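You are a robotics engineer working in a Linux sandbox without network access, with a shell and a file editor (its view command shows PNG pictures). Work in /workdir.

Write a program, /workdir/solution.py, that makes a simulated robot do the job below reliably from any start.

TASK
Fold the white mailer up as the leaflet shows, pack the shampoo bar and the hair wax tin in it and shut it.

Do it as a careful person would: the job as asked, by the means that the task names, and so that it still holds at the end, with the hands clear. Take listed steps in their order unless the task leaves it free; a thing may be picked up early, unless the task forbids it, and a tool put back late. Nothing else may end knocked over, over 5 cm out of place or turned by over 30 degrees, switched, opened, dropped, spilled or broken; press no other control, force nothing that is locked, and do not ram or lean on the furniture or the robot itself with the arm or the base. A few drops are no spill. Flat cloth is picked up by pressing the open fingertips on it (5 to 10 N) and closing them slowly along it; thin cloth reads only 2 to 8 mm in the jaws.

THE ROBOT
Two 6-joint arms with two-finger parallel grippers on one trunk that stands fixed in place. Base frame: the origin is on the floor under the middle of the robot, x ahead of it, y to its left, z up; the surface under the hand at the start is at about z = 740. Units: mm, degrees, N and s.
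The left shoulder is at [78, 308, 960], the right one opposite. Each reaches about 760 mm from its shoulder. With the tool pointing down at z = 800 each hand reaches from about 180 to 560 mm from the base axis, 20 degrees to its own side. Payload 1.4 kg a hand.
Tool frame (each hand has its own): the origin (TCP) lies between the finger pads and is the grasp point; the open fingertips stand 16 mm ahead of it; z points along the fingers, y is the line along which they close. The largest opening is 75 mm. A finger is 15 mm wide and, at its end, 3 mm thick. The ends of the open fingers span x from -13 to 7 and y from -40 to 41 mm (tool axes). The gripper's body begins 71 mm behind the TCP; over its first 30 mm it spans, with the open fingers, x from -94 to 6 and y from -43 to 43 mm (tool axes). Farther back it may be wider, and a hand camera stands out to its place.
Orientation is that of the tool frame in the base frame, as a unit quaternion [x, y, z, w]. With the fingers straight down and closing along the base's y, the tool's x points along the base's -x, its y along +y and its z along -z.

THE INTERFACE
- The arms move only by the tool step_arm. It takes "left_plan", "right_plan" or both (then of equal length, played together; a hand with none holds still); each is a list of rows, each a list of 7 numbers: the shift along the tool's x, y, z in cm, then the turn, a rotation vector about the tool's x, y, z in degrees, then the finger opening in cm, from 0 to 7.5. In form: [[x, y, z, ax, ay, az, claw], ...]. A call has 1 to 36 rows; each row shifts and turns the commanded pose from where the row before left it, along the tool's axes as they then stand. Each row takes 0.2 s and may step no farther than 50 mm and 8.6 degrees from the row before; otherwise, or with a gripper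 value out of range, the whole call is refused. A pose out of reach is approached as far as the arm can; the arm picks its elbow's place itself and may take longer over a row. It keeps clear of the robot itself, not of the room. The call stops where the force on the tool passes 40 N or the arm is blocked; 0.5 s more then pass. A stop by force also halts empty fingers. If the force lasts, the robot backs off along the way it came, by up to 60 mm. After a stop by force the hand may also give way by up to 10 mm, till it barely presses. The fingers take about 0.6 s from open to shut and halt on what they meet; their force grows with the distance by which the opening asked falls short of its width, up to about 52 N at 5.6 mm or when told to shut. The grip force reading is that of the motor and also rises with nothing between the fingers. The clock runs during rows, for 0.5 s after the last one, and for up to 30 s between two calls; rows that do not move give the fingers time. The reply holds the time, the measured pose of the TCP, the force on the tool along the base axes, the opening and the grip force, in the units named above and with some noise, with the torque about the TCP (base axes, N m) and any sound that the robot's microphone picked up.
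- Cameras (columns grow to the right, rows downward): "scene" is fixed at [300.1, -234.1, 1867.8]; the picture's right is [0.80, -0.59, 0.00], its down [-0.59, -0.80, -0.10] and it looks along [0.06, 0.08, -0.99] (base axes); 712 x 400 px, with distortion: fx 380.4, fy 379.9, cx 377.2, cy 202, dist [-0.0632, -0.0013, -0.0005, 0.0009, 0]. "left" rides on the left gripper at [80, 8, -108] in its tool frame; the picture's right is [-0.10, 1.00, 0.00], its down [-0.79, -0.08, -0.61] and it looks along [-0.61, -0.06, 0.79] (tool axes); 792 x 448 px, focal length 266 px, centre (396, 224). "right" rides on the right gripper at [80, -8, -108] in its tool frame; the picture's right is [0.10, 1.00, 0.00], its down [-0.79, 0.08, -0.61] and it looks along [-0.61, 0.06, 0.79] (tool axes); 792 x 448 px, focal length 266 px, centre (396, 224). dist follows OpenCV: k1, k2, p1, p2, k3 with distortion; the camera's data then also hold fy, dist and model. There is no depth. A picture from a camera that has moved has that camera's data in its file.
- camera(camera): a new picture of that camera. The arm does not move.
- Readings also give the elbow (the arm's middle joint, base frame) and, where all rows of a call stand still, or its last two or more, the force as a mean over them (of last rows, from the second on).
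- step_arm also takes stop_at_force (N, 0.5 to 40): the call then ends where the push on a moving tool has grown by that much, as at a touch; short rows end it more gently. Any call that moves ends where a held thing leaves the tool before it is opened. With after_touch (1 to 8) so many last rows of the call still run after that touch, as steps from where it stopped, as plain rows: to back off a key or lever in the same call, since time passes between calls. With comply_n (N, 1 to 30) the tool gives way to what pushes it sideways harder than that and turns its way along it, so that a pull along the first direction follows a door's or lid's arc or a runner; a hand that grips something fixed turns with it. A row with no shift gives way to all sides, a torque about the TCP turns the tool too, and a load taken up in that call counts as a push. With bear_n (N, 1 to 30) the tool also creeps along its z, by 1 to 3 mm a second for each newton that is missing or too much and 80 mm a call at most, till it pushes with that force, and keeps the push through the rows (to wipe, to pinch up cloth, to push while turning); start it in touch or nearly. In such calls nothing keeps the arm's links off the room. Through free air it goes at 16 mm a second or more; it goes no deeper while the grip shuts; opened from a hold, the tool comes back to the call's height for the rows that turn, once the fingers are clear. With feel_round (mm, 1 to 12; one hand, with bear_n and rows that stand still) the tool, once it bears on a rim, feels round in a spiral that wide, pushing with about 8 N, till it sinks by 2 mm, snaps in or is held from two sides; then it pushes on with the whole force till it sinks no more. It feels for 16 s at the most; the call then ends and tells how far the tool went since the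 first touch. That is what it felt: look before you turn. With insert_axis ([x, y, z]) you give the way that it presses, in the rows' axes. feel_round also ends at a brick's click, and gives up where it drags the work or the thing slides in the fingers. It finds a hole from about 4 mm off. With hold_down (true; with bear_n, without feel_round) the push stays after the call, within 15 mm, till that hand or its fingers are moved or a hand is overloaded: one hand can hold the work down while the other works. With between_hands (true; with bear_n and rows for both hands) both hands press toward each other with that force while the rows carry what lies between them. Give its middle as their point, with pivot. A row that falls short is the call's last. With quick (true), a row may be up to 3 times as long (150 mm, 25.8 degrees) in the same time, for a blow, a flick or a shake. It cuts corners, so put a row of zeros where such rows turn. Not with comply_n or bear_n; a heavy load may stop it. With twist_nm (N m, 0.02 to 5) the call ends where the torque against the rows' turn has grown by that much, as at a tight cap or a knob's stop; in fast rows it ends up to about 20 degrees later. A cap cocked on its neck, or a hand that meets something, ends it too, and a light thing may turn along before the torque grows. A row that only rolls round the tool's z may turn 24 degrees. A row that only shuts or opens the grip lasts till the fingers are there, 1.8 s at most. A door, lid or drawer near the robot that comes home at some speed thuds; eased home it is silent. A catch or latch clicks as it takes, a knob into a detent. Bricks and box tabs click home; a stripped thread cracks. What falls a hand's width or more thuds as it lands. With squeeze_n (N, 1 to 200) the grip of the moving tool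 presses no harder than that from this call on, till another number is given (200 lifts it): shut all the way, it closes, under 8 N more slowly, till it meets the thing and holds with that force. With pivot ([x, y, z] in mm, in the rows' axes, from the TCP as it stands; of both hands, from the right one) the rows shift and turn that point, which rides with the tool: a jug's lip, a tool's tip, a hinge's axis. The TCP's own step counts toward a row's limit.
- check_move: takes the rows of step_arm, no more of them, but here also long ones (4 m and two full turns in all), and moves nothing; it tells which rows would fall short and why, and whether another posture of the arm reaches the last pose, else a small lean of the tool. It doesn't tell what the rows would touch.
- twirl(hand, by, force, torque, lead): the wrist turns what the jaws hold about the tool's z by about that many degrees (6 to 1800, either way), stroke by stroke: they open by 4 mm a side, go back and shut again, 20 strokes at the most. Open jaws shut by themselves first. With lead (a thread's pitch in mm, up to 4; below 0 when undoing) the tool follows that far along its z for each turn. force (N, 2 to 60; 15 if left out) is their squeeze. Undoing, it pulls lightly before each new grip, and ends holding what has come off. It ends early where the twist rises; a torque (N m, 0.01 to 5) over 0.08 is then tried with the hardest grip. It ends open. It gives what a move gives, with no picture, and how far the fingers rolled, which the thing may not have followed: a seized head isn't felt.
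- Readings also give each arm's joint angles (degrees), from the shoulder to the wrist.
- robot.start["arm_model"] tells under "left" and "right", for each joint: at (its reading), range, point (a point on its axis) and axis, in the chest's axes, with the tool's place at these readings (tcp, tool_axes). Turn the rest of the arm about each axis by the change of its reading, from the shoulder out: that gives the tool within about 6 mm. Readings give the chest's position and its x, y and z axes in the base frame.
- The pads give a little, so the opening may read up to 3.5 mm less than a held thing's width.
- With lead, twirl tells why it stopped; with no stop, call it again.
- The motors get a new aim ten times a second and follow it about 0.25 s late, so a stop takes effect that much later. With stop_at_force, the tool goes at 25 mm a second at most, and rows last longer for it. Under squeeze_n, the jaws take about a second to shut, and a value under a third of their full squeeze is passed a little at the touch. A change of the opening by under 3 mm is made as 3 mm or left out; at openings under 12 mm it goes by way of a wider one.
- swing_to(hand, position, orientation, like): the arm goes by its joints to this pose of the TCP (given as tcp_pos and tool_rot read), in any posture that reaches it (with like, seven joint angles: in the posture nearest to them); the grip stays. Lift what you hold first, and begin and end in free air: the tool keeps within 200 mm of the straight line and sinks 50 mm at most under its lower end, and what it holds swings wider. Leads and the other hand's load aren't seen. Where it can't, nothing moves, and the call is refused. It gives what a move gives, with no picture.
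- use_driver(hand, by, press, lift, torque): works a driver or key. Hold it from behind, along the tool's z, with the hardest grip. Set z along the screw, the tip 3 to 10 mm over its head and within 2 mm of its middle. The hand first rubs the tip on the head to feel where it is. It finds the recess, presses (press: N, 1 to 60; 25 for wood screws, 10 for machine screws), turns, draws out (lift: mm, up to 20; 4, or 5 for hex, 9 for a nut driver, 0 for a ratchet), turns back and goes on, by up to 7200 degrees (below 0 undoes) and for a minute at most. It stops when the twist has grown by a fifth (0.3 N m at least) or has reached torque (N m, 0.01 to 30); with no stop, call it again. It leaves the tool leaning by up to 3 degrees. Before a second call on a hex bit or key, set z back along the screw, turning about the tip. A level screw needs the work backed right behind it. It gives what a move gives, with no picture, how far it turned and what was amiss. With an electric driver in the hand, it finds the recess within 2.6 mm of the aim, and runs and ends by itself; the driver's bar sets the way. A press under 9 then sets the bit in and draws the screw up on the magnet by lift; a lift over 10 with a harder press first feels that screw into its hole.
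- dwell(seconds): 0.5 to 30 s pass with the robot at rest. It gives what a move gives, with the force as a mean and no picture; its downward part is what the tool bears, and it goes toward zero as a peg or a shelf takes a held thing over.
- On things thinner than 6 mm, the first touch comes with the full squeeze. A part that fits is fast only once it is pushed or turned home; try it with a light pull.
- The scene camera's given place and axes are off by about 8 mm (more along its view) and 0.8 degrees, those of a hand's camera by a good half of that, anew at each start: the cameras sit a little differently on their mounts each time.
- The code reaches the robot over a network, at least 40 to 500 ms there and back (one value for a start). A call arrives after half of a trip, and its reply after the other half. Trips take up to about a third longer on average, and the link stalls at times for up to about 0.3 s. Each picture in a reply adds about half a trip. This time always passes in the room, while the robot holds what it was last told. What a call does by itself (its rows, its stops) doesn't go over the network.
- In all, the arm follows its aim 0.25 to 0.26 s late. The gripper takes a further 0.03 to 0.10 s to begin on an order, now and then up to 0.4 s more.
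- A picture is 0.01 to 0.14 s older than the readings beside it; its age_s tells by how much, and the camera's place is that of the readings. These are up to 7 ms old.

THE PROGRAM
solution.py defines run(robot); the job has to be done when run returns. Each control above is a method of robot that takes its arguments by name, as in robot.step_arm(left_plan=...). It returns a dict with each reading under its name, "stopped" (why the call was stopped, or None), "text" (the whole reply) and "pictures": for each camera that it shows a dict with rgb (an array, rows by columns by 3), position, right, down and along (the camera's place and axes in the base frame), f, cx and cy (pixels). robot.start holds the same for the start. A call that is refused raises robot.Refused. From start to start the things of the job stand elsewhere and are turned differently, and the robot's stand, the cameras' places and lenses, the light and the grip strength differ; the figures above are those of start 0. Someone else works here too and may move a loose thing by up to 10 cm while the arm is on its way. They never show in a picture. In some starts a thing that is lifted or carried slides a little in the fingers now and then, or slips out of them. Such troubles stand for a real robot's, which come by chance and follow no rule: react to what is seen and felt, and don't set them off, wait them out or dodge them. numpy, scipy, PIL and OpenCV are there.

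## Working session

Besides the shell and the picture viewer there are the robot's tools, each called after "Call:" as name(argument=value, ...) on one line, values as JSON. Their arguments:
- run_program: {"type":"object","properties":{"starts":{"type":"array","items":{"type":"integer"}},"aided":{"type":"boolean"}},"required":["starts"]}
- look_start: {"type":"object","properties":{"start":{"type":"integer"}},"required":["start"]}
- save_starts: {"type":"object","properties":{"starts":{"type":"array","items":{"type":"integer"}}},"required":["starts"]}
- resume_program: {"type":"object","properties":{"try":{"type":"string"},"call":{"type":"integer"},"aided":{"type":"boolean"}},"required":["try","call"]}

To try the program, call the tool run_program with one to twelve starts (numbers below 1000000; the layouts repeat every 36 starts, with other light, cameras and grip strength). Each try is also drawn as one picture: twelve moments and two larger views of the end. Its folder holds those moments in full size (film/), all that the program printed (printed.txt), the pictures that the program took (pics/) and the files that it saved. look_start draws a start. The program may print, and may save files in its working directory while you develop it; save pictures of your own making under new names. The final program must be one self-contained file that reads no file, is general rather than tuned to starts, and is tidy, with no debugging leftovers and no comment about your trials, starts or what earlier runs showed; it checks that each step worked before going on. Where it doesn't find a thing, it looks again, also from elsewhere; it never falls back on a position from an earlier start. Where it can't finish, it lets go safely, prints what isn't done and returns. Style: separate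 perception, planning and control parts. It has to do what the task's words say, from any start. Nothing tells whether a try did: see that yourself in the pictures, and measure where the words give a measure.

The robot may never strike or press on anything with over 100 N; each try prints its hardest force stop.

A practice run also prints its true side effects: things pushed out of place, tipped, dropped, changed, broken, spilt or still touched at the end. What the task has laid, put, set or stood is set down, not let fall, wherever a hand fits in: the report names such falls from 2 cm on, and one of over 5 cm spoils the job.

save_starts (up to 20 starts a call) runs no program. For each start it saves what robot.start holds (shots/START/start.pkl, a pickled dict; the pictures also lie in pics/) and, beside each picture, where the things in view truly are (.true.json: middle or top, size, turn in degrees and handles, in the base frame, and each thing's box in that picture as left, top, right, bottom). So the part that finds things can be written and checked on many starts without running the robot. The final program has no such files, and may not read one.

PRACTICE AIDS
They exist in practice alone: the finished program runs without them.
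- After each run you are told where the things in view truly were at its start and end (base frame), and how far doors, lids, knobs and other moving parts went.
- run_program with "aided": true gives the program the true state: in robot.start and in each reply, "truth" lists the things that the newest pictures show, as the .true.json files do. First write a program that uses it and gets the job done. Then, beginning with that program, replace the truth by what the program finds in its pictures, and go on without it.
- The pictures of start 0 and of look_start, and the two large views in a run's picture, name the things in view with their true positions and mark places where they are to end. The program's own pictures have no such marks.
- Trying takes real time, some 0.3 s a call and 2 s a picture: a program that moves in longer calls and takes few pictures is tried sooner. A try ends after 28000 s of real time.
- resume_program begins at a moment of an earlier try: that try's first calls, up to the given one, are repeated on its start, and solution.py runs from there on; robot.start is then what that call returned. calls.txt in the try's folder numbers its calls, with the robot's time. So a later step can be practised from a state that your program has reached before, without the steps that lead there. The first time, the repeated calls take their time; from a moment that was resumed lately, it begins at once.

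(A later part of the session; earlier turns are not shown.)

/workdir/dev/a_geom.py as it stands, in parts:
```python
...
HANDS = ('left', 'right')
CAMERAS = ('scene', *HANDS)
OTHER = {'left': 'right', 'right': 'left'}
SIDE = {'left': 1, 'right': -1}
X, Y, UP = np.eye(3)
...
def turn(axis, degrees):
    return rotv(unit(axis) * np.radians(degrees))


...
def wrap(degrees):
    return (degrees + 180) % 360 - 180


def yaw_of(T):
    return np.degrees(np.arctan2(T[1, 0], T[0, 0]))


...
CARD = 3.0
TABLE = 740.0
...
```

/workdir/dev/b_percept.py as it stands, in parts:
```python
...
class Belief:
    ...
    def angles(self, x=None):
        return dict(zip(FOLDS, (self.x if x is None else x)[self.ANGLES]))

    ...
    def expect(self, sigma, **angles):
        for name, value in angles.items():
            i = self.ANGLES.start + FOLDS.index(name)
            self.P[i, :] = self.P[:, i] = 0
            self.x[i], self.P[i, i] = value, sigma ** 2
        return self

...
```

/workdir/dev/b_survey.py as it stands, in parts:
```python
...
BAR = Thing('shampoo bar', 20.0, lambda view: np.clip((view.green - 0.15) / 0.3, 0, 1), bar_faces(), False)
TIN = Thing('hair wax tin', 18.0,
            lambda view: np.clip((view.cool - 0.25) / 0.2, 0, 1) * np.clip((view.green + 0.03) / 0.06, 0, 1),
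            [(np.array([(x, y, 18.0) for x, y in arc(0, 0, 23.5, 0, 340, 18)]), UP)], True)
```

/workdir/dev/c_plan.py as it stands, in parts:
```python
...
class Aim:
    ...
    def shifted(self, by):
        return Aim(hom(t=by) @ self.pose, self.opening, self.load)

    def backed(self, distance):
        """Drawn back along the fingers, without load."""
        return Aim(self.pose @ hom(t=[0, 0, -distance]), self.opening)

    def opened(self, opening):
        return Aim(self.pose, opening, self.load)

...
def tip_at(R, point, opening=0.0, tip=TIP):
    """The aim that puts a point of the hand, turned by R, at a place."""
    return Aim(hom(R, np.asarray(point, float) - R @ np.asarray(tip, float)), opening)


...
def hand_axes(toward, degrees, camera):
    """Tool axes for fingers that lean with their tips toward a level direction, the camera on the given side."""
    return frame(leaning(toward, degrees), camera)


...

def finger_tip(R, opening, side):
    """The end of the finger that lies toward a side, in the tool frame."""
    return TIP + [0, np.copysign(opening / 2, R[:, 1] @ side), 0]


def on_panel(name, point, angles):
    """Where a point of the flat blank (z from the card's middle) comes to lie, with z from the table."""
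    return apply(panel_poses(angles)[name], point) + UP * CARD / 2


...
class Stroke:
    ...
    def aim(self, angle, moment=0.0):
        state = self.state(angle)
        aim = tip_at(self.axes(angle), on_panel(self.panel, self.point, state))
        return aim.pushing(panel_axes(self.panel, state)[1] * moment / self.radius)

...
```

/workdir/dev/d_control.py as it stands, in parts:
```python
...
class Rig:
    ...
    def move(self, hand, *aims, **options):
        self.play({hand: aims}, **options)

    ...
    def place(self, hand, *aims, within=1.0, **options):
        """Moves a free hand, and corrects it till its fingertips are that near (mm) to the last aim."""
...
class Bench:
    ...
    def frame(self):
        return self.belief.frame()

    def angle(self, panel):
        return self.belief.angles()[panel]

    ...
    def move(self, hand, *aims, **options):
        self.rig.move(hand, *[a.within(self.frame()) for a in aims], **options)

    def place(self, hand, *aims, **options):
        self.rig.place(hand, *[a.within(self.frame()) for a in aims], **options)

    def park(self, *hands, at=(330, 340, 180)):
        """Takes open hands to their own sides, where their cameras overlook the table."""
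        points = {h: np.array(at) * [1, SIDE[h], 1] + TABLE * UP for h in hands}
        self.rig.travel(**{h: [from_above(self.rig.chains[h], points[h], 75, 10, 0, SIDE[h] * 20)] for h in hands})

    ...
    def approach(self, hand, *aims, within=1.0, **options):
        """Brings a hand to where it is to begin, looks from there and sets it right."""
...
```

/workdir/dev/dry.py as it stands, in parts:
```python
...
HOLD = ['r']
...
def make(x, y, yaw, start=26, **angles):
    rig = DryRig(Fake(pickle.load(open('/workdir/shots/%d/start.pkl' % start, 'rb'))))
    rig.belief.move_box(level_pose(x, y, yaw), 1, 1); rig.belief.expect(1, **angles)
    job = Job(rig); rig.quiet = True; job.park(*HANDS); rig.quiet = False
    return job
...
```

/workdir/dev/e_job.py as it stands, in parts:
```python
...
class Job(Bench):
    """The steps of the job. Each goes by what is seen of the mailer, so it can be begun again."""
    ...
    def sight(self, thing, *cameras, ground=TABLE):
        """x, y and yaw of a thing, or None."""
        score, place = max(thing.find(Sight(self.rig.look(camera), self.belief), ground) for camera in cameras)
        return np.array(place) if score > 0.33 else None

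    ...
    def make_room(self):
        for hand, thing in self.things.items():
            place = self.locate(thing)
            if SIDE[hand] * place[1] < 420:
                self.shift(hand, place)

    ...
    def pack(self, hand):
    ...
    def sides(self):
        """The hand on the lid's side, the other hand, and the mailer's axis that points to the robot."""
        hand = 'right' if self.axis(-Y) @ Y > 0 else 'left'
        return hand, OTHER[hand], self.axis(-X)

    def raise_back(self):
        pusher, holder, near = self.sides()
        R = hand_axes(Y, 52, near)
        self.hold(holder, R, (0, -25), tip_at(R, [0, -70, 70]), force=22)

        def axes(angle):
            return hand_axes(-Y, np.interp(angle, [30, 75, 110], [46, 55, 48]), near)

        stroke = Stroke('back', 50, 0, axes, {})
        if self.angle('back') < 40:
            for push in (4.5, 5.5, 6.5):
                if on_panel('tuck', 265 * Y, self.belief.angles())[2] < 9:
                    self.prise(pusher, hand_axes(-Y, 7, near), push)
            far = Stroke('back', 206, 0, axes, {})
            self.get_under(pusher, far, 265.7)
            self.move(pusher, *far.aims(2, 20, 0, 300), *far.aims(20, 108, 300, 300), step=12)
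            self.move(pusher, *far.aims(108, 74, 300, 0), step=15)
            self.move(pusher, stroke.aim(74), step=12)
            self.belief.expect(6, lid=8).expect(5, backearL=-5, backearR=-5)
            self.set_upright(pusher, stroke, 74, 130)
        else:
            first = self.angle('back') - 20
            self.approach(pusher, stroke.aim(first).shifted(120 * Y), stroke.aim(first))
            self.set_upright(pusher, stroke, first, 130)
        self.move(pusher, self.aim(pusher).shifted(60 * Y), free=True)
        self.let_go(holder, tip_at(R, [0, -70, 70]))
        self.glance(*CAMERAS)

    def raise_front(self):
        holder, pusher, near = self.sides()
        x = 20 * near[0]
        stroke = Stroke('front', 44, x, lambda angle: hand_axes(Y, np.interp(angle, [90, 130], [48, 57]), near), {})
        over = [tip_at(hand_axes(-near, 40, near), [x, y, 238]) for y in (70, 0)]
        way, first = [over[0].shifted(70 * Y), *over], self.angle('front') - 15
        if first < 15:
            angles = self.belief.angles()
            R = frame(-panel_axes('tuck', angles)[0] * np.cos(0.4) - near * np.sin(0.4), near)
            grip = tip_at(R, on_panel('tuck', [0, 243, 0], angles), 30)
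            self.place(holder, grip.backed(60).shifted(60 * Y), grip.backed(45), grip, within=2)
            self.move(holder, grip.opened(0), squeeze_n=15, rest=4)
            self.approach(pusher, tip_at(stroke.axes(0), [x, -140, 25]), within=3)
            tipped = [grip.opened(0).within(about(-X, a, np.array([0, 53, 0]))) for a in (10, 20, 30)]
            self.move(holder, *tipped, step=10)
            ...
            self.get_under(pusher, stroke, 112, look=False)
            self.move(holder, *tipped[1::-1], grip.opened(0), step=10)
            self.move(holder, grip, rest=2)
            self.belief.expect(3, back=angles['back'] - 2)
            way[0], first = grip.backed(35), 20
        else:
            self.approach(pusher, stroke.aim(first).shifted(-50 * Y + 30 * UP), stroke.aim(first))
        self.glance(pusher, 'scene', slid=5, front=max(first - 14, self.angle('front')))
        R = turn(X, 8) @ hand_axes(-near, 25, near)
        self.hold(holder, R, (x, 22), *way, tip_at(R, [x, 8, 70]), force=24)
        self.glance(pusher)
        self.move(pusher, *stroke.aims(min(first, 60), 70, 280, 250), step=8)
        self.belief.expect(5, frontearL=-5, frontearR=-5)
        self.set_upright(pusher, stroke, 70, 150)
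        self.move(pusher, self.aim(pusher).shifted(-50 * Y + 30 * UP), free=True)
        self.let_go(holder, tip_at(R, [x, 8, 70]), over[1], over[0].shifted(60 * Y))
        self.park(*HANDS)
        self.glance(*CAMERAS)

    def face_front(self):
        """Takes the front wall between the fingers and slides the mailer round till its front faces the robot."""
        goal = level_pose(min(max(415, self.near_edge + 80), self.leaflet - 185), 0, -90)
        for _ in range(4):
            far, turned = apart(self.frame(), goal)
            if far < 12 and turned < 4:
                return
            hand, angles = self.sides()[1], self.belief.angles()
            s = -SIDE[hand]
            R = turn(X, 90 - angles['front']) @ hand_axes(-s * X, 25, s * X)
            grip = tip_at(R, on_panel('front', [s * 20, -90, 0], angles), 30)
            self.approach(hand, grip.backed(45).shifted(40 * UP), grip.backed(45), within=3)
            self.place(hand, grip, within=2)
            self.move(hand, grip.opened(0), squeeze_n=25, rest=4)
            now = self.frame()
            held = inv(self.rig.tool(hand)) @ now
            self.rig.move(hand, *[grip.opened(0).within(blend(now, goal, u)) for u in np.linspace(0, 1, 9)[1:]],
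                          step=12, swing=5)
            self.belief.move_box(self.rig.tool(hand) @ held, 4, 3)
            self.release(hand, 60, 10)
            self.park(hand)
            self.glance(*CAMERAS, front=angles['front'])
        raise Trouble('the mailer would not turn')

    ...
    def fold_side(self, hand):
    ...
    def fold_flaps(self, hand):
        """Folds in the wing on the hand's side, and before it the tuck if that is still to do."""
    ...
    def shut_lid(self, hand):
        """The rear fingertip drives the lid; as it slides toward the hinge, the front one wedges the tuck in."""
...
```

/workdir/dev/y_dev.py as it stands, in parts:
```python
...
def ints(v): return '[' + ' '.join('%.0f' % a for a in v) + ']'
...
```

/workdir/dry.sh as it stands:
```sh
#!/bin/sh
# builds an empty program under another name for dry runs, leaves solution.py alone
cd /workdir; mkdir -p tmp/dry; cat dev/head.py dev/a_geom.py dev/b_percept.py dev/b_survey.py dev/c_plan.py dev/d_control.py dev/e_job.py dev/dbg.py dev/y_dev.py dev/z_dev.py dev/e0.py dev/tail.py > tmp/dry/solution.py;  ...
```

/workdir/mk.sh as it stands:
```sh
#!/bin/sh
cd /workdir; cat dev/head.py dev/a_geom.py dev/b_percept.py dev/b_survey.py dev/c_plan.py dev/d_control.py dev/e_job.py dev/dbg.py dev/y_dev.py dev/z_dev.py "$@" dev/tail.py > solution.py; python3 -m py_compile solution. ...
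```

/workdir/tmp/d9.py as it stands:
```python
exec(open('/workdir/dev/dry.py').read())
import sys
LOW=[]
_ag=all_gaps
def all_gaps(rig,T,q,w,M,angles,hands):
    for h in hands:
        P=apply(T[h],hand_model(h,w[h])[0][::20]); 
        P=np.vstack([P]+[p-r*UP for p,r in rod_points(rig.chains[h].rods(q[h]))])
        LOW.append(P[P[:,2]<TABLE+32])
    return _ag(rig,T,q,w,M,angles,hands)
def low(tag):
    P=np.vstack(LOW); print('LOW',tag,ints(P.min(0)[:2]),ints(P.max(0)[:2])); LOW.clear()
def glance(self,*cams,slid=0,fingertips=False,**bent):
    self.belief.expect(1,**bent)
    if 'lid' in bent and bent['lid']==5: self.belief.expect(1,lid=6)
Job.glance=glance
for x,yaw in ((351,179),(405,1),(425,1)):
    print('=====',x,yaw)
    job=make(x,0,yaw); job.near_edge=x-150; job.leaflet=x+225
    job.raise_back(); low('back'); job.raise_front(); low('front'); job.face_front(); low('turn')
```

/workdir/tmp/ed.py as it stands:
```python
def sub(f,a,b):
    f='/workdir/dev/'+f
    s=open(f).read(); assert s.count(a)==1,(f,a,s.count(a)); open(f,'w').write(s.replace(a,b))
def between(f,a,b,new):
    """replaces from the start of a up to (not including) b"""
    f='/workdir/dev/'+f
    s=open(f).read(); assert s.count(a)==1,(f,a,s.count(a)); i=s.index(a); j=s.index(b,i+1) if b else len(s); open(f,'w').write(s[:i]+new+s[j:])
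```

```bash
cd /workdir && python3 - <<'EOF'
exec(open('/workdir/tmp/ed.py').read())
between('e_job.py',"            hand, angles = self.sides()[1], self.belief.angles()","            self.place(hand, grip, within=2)\n            self.move(hand, grip.opened(0), squeeze_n=25",'''            hand, angles = 'right' if wrap(yaw_of(self.frame()) + 90) < 0 else 'left', self.belief.angles()
            s = -SIDE[hand]
            R = turn(X, 90 - angles['front']) @ hand_axes(-s * X, 25, s * X)
            grip = tip_at(R, on_panel('front', [s * 20, -90, 0], angles), 30)
            way = over_lid(s * X) if turned > 40 else []
            self.approach(hand, *way, grip.backed(45).shifted(40 * UP), grip.backed(45), within=3)
''')
sub('e_job.py','''        over = [tip_at(hand_axes(-near, 40, near), [x, y, 238]) for y in (70, 0)]
        way, first = [over[0].shifted(70 * Y), *over], self.angle('front') - 15
''','''        way, first = over_lid(near), self.angle('front') - 15
''')
sub('e_job.py',"over[1], over[0].shifted(60 * Y))","*over_lid(near)[::-1])")
sub('c_plan.py',"def finger_tip(",'''def over_lid(near):
    """The way by which a hand comes over the raised lid from behind it, with its camera toward 'near'."""
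    return [tip_at(hand_axes(-near, 40, near), 20 * near + [0, y, 238]) for y in (140, 70, 0)]


def finger_tip(''')
EOF
sed -i 's/for x,yaw in ((351,179),(405,1),(425,1)):/for x,yaw in ((351,179),(393,179),(425,1)):/' tmp/d9.py; time ./dry.sh tmp/d9.py
```

```text
===== 351 179
set_upright/bend:1326  margin 37 r j5@0 | l:wrist-tuck -25@9 l:f4-lid -18@9 l:body-tuck -15@8 l:f4-wingL -13@8 l:body-wingL -10@9 l:rod-tuck 3@8 l:body-lid 5@7
raise_back/set_upright:1558 margin 36 r j5@9 | l:f4-lid -16@0 l:f4-tuck -15@0 l:f4-wingL -13@0 l:rod-tuck 3@0 l:body-tuck 3@1 l:body-lid 4@1 l:body-wingL 4@1 r:body-wingL 5@11
LOW back [341 -368] [450 130]
raise_front/hold:1310  margin 25 r j4@0 | r:beam -5@3 r:body-lid 4@4
raise_front/hold:1310  margin 62 r j4@0 | r:beam -4@0 r:body-lid 4@0
raise_front/hold:1311  margin 62 r j4@1 | r:beam -4@0 r:body-lid 4@0
<module>/raise_front:1625 margin 36 l j5@0 | r:beam -4@0 r:body-lid 4@0
set_upright/bend:1326  margin 37 l j5@7 | r:beam -4@0 r:body-lid 4@0 r:body-front 6@4
raise_front/set_upright:1558 margin 37 l j5@2 | r:beam -4@0 r:body-lid 4@0 r:body-front 6@5
raise_front/let_go:1315 margin 62 r j4@1 | r:beam -4@0 r:body-lid 4@0
raise_front/let_go:1316 margin 36 r j4@1 | r:beam -5@1
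LOW front [314 -31] [432 212]
<module>/face_front:1645 margin 27 r j4@0 | r:beam -5@3
<module>/face_front:1645 margin 40 r j4@0 | r:beam -5@0
<module>/face_front:1646 margin 44 r j4@0 | r:beam -5@0
<module>/face_front:1647 margin 47 r j4@0 | r:beam -3@0
<module>/face_front:1650 margin 55 r j4@0 | r:wrist-tuck -20@7 r:rod-tuck -13@7 r:stalk-wingR -11@3 r:stalk-lid -7@5 r:stalk-tuck -7@6 r:body-lid -6@7 r:beam -5@0 r:body-wingR 3@7Traceback (most recent call last):
  File "/workdir/tmp/d9.py", line 20, in <module>
    job.raise_back(); low('back'); job.raise_front(); low('front'); job.face_front(); low('turn')
                                                                                      ~~~^^^^^^^^
  File "/workdir/tmp/d9.py", line 12, in low
    P=np.vstack(LOW); print('LOW',tag,ints(P.min(0)[:2]),ints(P.max(0)[:2])); LOW.clear()
                                           ~~~~~^^^
    return umr_minimum(a, axis, None, out, keepdims, initial, where)
ValueError: zero-size array to reduction operation minimum which has no identity

real	0m32.726s
user	0m32.566s
sys	0m0.104s
```

```bash
cd /workdir && python3 - <<'EOF'
exec(open('/workdir/tmp/ed.py').read())
sub('e_job.py',"R = turn(X, 90 - angles['front']) @ hand_axes(-s * X, 25, s * X)","R = turn(X, 90 - angles['front']) @ self.inside_axes(s * X)")
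sub('e_job.py',"R = turn(X, 8) @ hand_axes(-near, 25, near)","R = turn(X, 8) @ self.inside_axes(near)")
sub('e_job.py',"    def raise_back(self):",'''    def inside_axes(self, near):
        """Tool axes for a hand between the front and back walls; near the robot it has less room to lean."""
        return hand_axes(-near, np.interp(self.frame()[0, 3], [350, 390], [12, 25]), near)

    def raise_back(self):''')
EOF
cat > tmp/d10.py <<'EOF'
s=open('/workdir/tmp/d9.py').read(); exec(s[:s.index('for x,yaw in')])
def low(tag):
    if LOW and sum(map(len,LOW)): P=np.vstack(LOW); print('LOW',tag,ints(P.min(0)[:2]),ints(P.max(0)[:2]))
    LOW.clear()
if sys.argv[1]=='A':
    job=make(351,0,179,back=85,lid=-5); job.near_edge=156; job.leaflet=576
    job.raise_front(); low('front'); job.face_front(); low('turn')
else:
  for x in map(float,sys.argv[1:]):
    print('=====',x)
    job=make(x,0,-90,back=86,front=86,lid=-6); job.rig.clicked=True
    ro=Job.roll_over
    Job.roll_over=lambda self,*a:(ro(self,*a),False)[1]
    for h in HANDS:
        HOLD[0]=OTHER[h][0]; job.fold_side(h); low('side '+h)
    Job.roll_over=ro
EOF
(./dry.sh tmp/d10.py A; python3 tmp/d10.py 391 415) | cut -c1-220
```

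```text
LOW front [322 -29] [432 212]
<module>/face_front:1654 margin 39 r j4@0 | r:cam-wingR -9@4 r:stalk-tuck -8@7 r:cam-lid -7@5 r:stalk-lid -6@6 r:cam-tuck -6@5 r:f0-front -4@0
===== 391.0
fold_side/fold_ear:1684 margin 37 l j5@0 | l:f1-backearL 5@0
fold_side/fold_ear:1685 margin 37 l j5@2 | l:f0-backearL -4@0
fold_side/fold_ear:1684 margin 37 l j3@0 | l:f1-frontearL -1@0
fold_side/fold_ear:1685 margin 41 l j3@0 | l:f1-frontearL -5@0 l:f0-frontearL -4@4
fold_side/line_up_ears:1711 margin 50 l j3@0 | l:f1-frontearL -1@1
line_up_ears/release:1321 margin 50 l j3@0 | l:f1-frontearL -1@0
fold_side/nudge_back:1702 margin 35 l j5@0 | l:f1-wingL -5@2
fold_side/nudge_back:1703 margin 35 l j4@1 | l:f1-wingL -0@0
<lambda>/roll_over:1758 margin 48 l j3@1 | l:f0-frontearL -4@1 l:f1-frontearL -2@0
<lambda>/roll_over:1758 margin 48 l j3@1 | l:f0-frontearL -4@1 l:f1-frontearL -2@0
<lambda>/roll_over:1758 margin 48 l j3@1 | l:f0-frontearL -4@1 l:f1-frontearL -2@0
<lambda>/roll_over:1758 margin 48 l j3@1 | l:f0-frontearL -4@1 l:f1-frontearL -2@0
<lambda>/roll_over:1758 margin 48 l j3@1 | l:f0-frontearL -4@1 l:f1-frontearL -2@0
<lambda>/roll_over:1758 margin 48 l j3@1 | l:f0-frontearL -4@1 l:f1-frontearL -2@0
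LOW side left [291 42] [542 334]
fold_side/fold_ear:1684 margin 37 r j3@0 | r:f1-frontearR -1@0
fold_side/fold_ear:1685 margin 41 r j3@0 | r:f1-frontearR -5@1 r:f0-frontearR -4@3
fold_side/line_up_ears:1711 margin 49 r j3@0 | r:f1-frontearR -1@1
line_up_ears/release:1321 margin 49 r j3@0 | r:f1-frontearR -1@0
fold_side/raise_side:1725 margin 50 l j3@1 | l:f1-innerL 2@1 l:f1-topL 2@1
<lambda>/roll_over:1758 margin 48 r j3@1 | r:f0-frontearR -4@1 r:f1-frontearR -2@0
<lambda>/roll_over:1758 margin 48 r j3@1 | r:f0-frontearR -4@1 r:f1-frontearR -2@0
<lambda>/roll_over:1758 margin 48 r j3@1 | r:f0-frontearR -4@1 r:f1-frontearR -2@0
<lambda>/roll_over:1758 margin 48 r j3@1 | r:f0-frontearR -4@1 r:f1-frontearR -2@0
<lambda>/roll_over:1758 margin 48 r j3@1 | r:f0-frontearR -4@1 r:f1-frontearR -2@0
<lambda>/roll_over:1758 margin 48 r j3@1 | r:f0-frontearR -4@1 r:f1-frontearR -2@0
LOW side right [284 -333] [542 -41]
===== 415.0
fold_side/fold_ear:1684 margin 37 l j5@0 | l:f1-backearL 5@0
fold_side/fold_ear:1685 margin 36 l j5@2 | l:f0-backearL -4@0
fold_side/fold_ear:1684 margin 43 l j3@0 | l:f1-frontearL -1@0
fold_side/fold_ear:1685 margin 43 l j5@9 | l:f1-frontearL -5@0 l:f0-frontearL -4@4
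fold_side/line_up_ears:1711 margin 54 l j3@0 | l:f1-frontearL -1@1
line_up_ears/release:1321 margin 54 l j3@0 | l:f1-frontearL -1@0
fold_side/nudge_back:1702 margin 31 l j4@0 | l:f1-wingL -5@2
fold_side/nudge_back:1703 margin 29 l j4@1 | l:f1-wingL -0@0
<lambda>/roll_over:1758 margin 53 l j3@1 | l:f0-frontearL -4@1 l:f1-frontearL -2@0
<lambda>/roll_over:1758 margin 53 l j3@1 | l:f0-frontearL -4@1 l:f1-frontearL -2@0
<lambda>/roll_over:1758 margin 53 l j3@1 | l:f0-frontearL -4@1 l:f1-frontearL -2@0
<lambda>/roll_over:1758 margin 53 l j3@1 | l:f0-frontearL -4@1 l:f1-frontearL -2@0
<lambda>/roll_over:1758 margin 53 l j3@1 | l:f0-frontearL -4@1 l:f1-frontearL -2@0
<lambda>/roll_over:1758 margin 53 l j3@1 | l:f0-frontearL -4@1 l:f1-frontearL -2@0
LOW side left [315 42] [566 334]
fold_side/fold_ear:1684 margin 43 r j3@0 | r:f1-frontearR -1@0
fold_side/fold_ear:1685 margin 43 r j5@9 | r:f1-frontearR -5@1 r:f0-frontearR -4@3
fold_side/line_up_ears:1711 margin 54 r j3@0 | r:f1-frontearR -1@1
line_up_ears/release:1321 margin 54 r j3@0 | r:f1-frontearR -1@0
fold_side/raise_side:1725 margin 56 l j3@1 | l:f1-topL 2@1 l:f1-innerL 2@1
<lambda>/roll_over:1758 margin 53 r j3@1 | r:f0-frontearR -4@1 r:f1-frontearR -2@0
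<lambda>/roll_over:1758 margin 53 r j3@1 | r:f0-frontearR -4@1 r:f1-frontearR -2@0
<lambda>/roll_over:1758 margin 53 r j3@1 | r:f0-frontearR -4@1 r:f1-frontearR -2@0
<lambda>/roll_over:1758 margin 53 r j3@1 | r:f0-frontearR -4@1 r:f1-frontearR -2@0
<lambda>/roll_over:1758 margin 53 r j3@1 | r:f0-frontearR -4@1 r:f1-frontearR -2@0
<lambda>/roll_over:1758 margin 53 r j3@1 | r:f0-frontearR -4@1 r:f1-frontearR -2@0
LOW side right [308 -333] [566 -41]
```

```bash
cd /workdir && sed -i 's/place\[1\] < 420:/place[1] < 435:/' dev/e_job.py && cat > tmp/d11.py <<'EOF'
s=open('/workdir/tmp/d9.py').read(); exec(s[:s.index('for x,yaw in')])
def low(tag):
    if LOW and sum(map(len,LOW)): P=np.vstack(LOW); print('LOW',tag,ints(P.min(0)[:2]),ints(P.max(0)[:2]))
    LOW.clear()
A=dict(front=90,back=90,lid=float(sys.argv[1]))
for t in 'LR': A.update({'outer'+t:90,'top'+t:81,'inner'+t:98,'backear'+t:90,'frontear'+t:90})
Job.sight=lambda self,thing,*c,ground=TABLE: np.array([480,460 if thing is BAR else -460,0.]) if ground==TABLE else None
def carry(self,hand,*aims,**o): self.rig.move(hand,*[a.opened(51) for a in aims])
Job.carry=carry
for x in map(float,sys.argv[2:]):
    print('=====',x)
    job=make(x,0,-90,**A); job.things={'left':BAR,'right':TIN}; HOLD[0]='x'
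    for h in HANDS: job.pack(h)
    for h in ('right','left'):
        HOLD[0]=OTHER[h][0]
        try: job.fold_flaps(h)
        except Trouble as e: print(e)
        low(h)
    job.belief.expect(1,lid=-8,tuck=59)
    job.shut_lid('left')
EOF
./dry.sh tmp/d11.py -5 391 415 | cut -c1-220
```

```text
===== 391.0
<module>/pack:1501     margin 61 l j3@1 | l:f4-front 2@1
<module>/pack:1503     margin 61 l j3@0 | l:f4-front 2@0
<module>/pack:1504     margin 58 l j3@1 | l:beam -2@1
<module>/pack:1505     margin 42 l j3@0 | l:beam -5@0
<module>/pack:1507     margin 24 l j4@0 | l:beam -5@0
<module>/pack:1501     margin 61 r j3@1 | r:f4-front 2@1
<module>/pack:1503     margin 61 r j3@0 | r:f4-front 2@0
<module>/pack:1504     margin 58 r j3@1 | r:beam -2@1
<module>/pack:1505     margin 42 r j3@0 | r:beam -5@0
<module>/pack:1507     margin 24 r j4@0 | r:beam -4@0
fold_flaps/crease:1820 margin 10 r j4@8 | r:f2-lid -8@8 r:f1-tuck -7@0 r:f2-tuck -7@8 r:f1-wingR -6@8 r:f0-tuck -4@3 r:f1-lid -2@6
fold_flaps/crease:1822 margin 35 r j3@0 | r:f1-tuck -7@0 r:f1-lid -2@0 r:f1-wingR 5@0
crease/release:1321    margin 43 r j3@0 | r:f1-tuck -6@1
fold_wing/crease:1816  margin 13 r j4@0 | 
fold_wing/crease:1816  margin 13 r j4@0 | 
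fold_wing/crease:1820  margin 31 r j5@0 | r:f1-wingR -6@0
crease/release:1321    margin 49 r j5@0 | r:f0-wingR -4@1
LOW right [338 -505] [484 505]
fold_wing/crease:1816  margin 13 l j4@0 | 
fold_wing/crease:1816  margin 13 l j4@0 | 
fold_wing/crease:1819  margin 29 l j5@0 | l:f1-wingL -2@0
fold_wing/crease:1820  margin 32 l j5@0 | l:f1-wingL -6@0
crease/release:1321    margin 49 l j5@0 | l:f0-wingL -4@1
LOW left [341 -38] [341 -38]
shut_lid/follow:87     margin 30 l j5@1 | l:f4-tuck -11@3 l:body-tuck -10@4 l:f1-tuck -4@0 l:f4-lid 2@1
===== 415.0
<module>/pack:1501     margin 66 l j3@1 | l:f4-front 2@1
<module>/pack:1503     margin 66 l j3@0 | l:f4-front 2@0
<module>/pack:1505     margin 46 l j3@0 | l:beam -1@0
<module>/pack:1507     margin 24 l j4@0 | l:beam 6@0
<module>/pack:1501     margin 66 r j3@1 | r:f4-front 2@1
<module>/pack:1503     margin 66 r j3@0 | r:f4-front 2@0
<module>/pack:1505     margin 46 r j3@0 | r:beam -1@0
<module>/pack:1507     margin 24 r j4@0 | r:beam 6@0
fold_flaps/crease:1820 margin 14 r j4@8 | r:f2-lid -8@8 r:f1-tuck -7@0 r:f2-tuck -7@8 r:f1-wingR -6@8 r:f0-tuck -4@3 r:f1-lid -2@6
fold_flaps/crease:1822 margin 38 r j4@0 | r:f1-tuck -7@0 r:f1-lid -2@0 r:f1-wingR 5@0
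crease/release:1321    margin 48 r j3@0 | r:f1-tuck -6@1
fold_wing/crease:1816  margin 7 r j4@0 | 
fold_wing/crease:1816  margin 7 r j4@0 | 
fold_wing/crease:1818  margin 14 r j4@0 | 
fold_wing/crease:1819  margin 27 r j4@0 | r:f1-wingR -2@0
fold_wing/crease:1820  margin 31 r j5@0 | r:f1-wingR -6@0
crease/release:1321    margin 48 r j5@0 | r:f0-wingR -4@1
LOW right [362 -505] [484 505]
fold_wing/crease:1816  margin 7 l j4@0 | 
fold_wing/crease:1816  margin 7 l j4@0 | 
fold_wing/crease:1818  margin 14 l j4@0 | 
fold_wing/crease:1820  margin 31 l j5@0 | l:f1-wingL -6@0
crease/release:1321    margin 48 l j5@0 | l:f0-wingL -4@1
LOW left [365 -38] [365 -38]
shut_lid/follow:87     margin 29 l j4@1 | l:f4-tuck -11@3 l:body-tuck -10@4 l:f1-tuck -4@0 l:f4-lid 2@1
```

```bash
cd /workdir && python3 - <<'EOF'
exec(open('/workdir/tmp/ed.py').read())
between('e_job.py',"        self.move(hand, opened.shifted([s * 2, -15, 30])","        if place is not None and not self.holds","""        way_out = [opened.shifted([s * 2, -12, 30]), *[aim.backed(0).opened(61) for aim in path[2:0:-1]]]
        self.move(hand, *way_out, step=10, free=True)
        self.park(hand)
        self.glance(*CAMERAS)
        place = self.sight(thing, *CAMERAS, ground=TABLE + CARD)
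""")
EOF
./dry.sh tmp/d11.py -5 391 | cut -c1-220 | head -12; echo '{"troubles": 2, "minutes": 45}' > tmp/plan.json; ./mk.sh
```

```text
===== 391.0
<module>/pack:1501     margin 61 l j3@1 | l:f4-front 2@1
<module>/pack:1503     margin 61 l j3@0 | l:f4-front 2@0
<module>/pack:1501     margin 61 r j3@1 | r:f4-front 2@1
<module>/pack:1503     margin 61 r j3@0 | r:f4-front 2@0
fold_flaps/crease:1820 margin 10 r j4@8 | r:f2-lid -8@8 r:f1-tuck -7@0 r:f2-tuck -7@8 r:f1-wingR -6@8 r:f0-tuck -4@3 r:f1-lid -2@6
fold_flaps/crease:1822 margin 35 r j3@0 | r:f1-tuck -7@0 r:f1-lid -2@0 r:f1-wingR 5@0
crease/release:1321    margin 43 r j3@0 | r:f1-tuck -6@1
fold_wing/crease:1816  margin 13 r j4@0 | 
fold_wing/crease:1816  margin 13 r j4@0 | 
fold_wing/crease:1820  margin 31 r j5@0 | r:f1-wingR -6@0
crease/release:1321    margin 49 r j5@0 | r:f0-wingR -4@1
```

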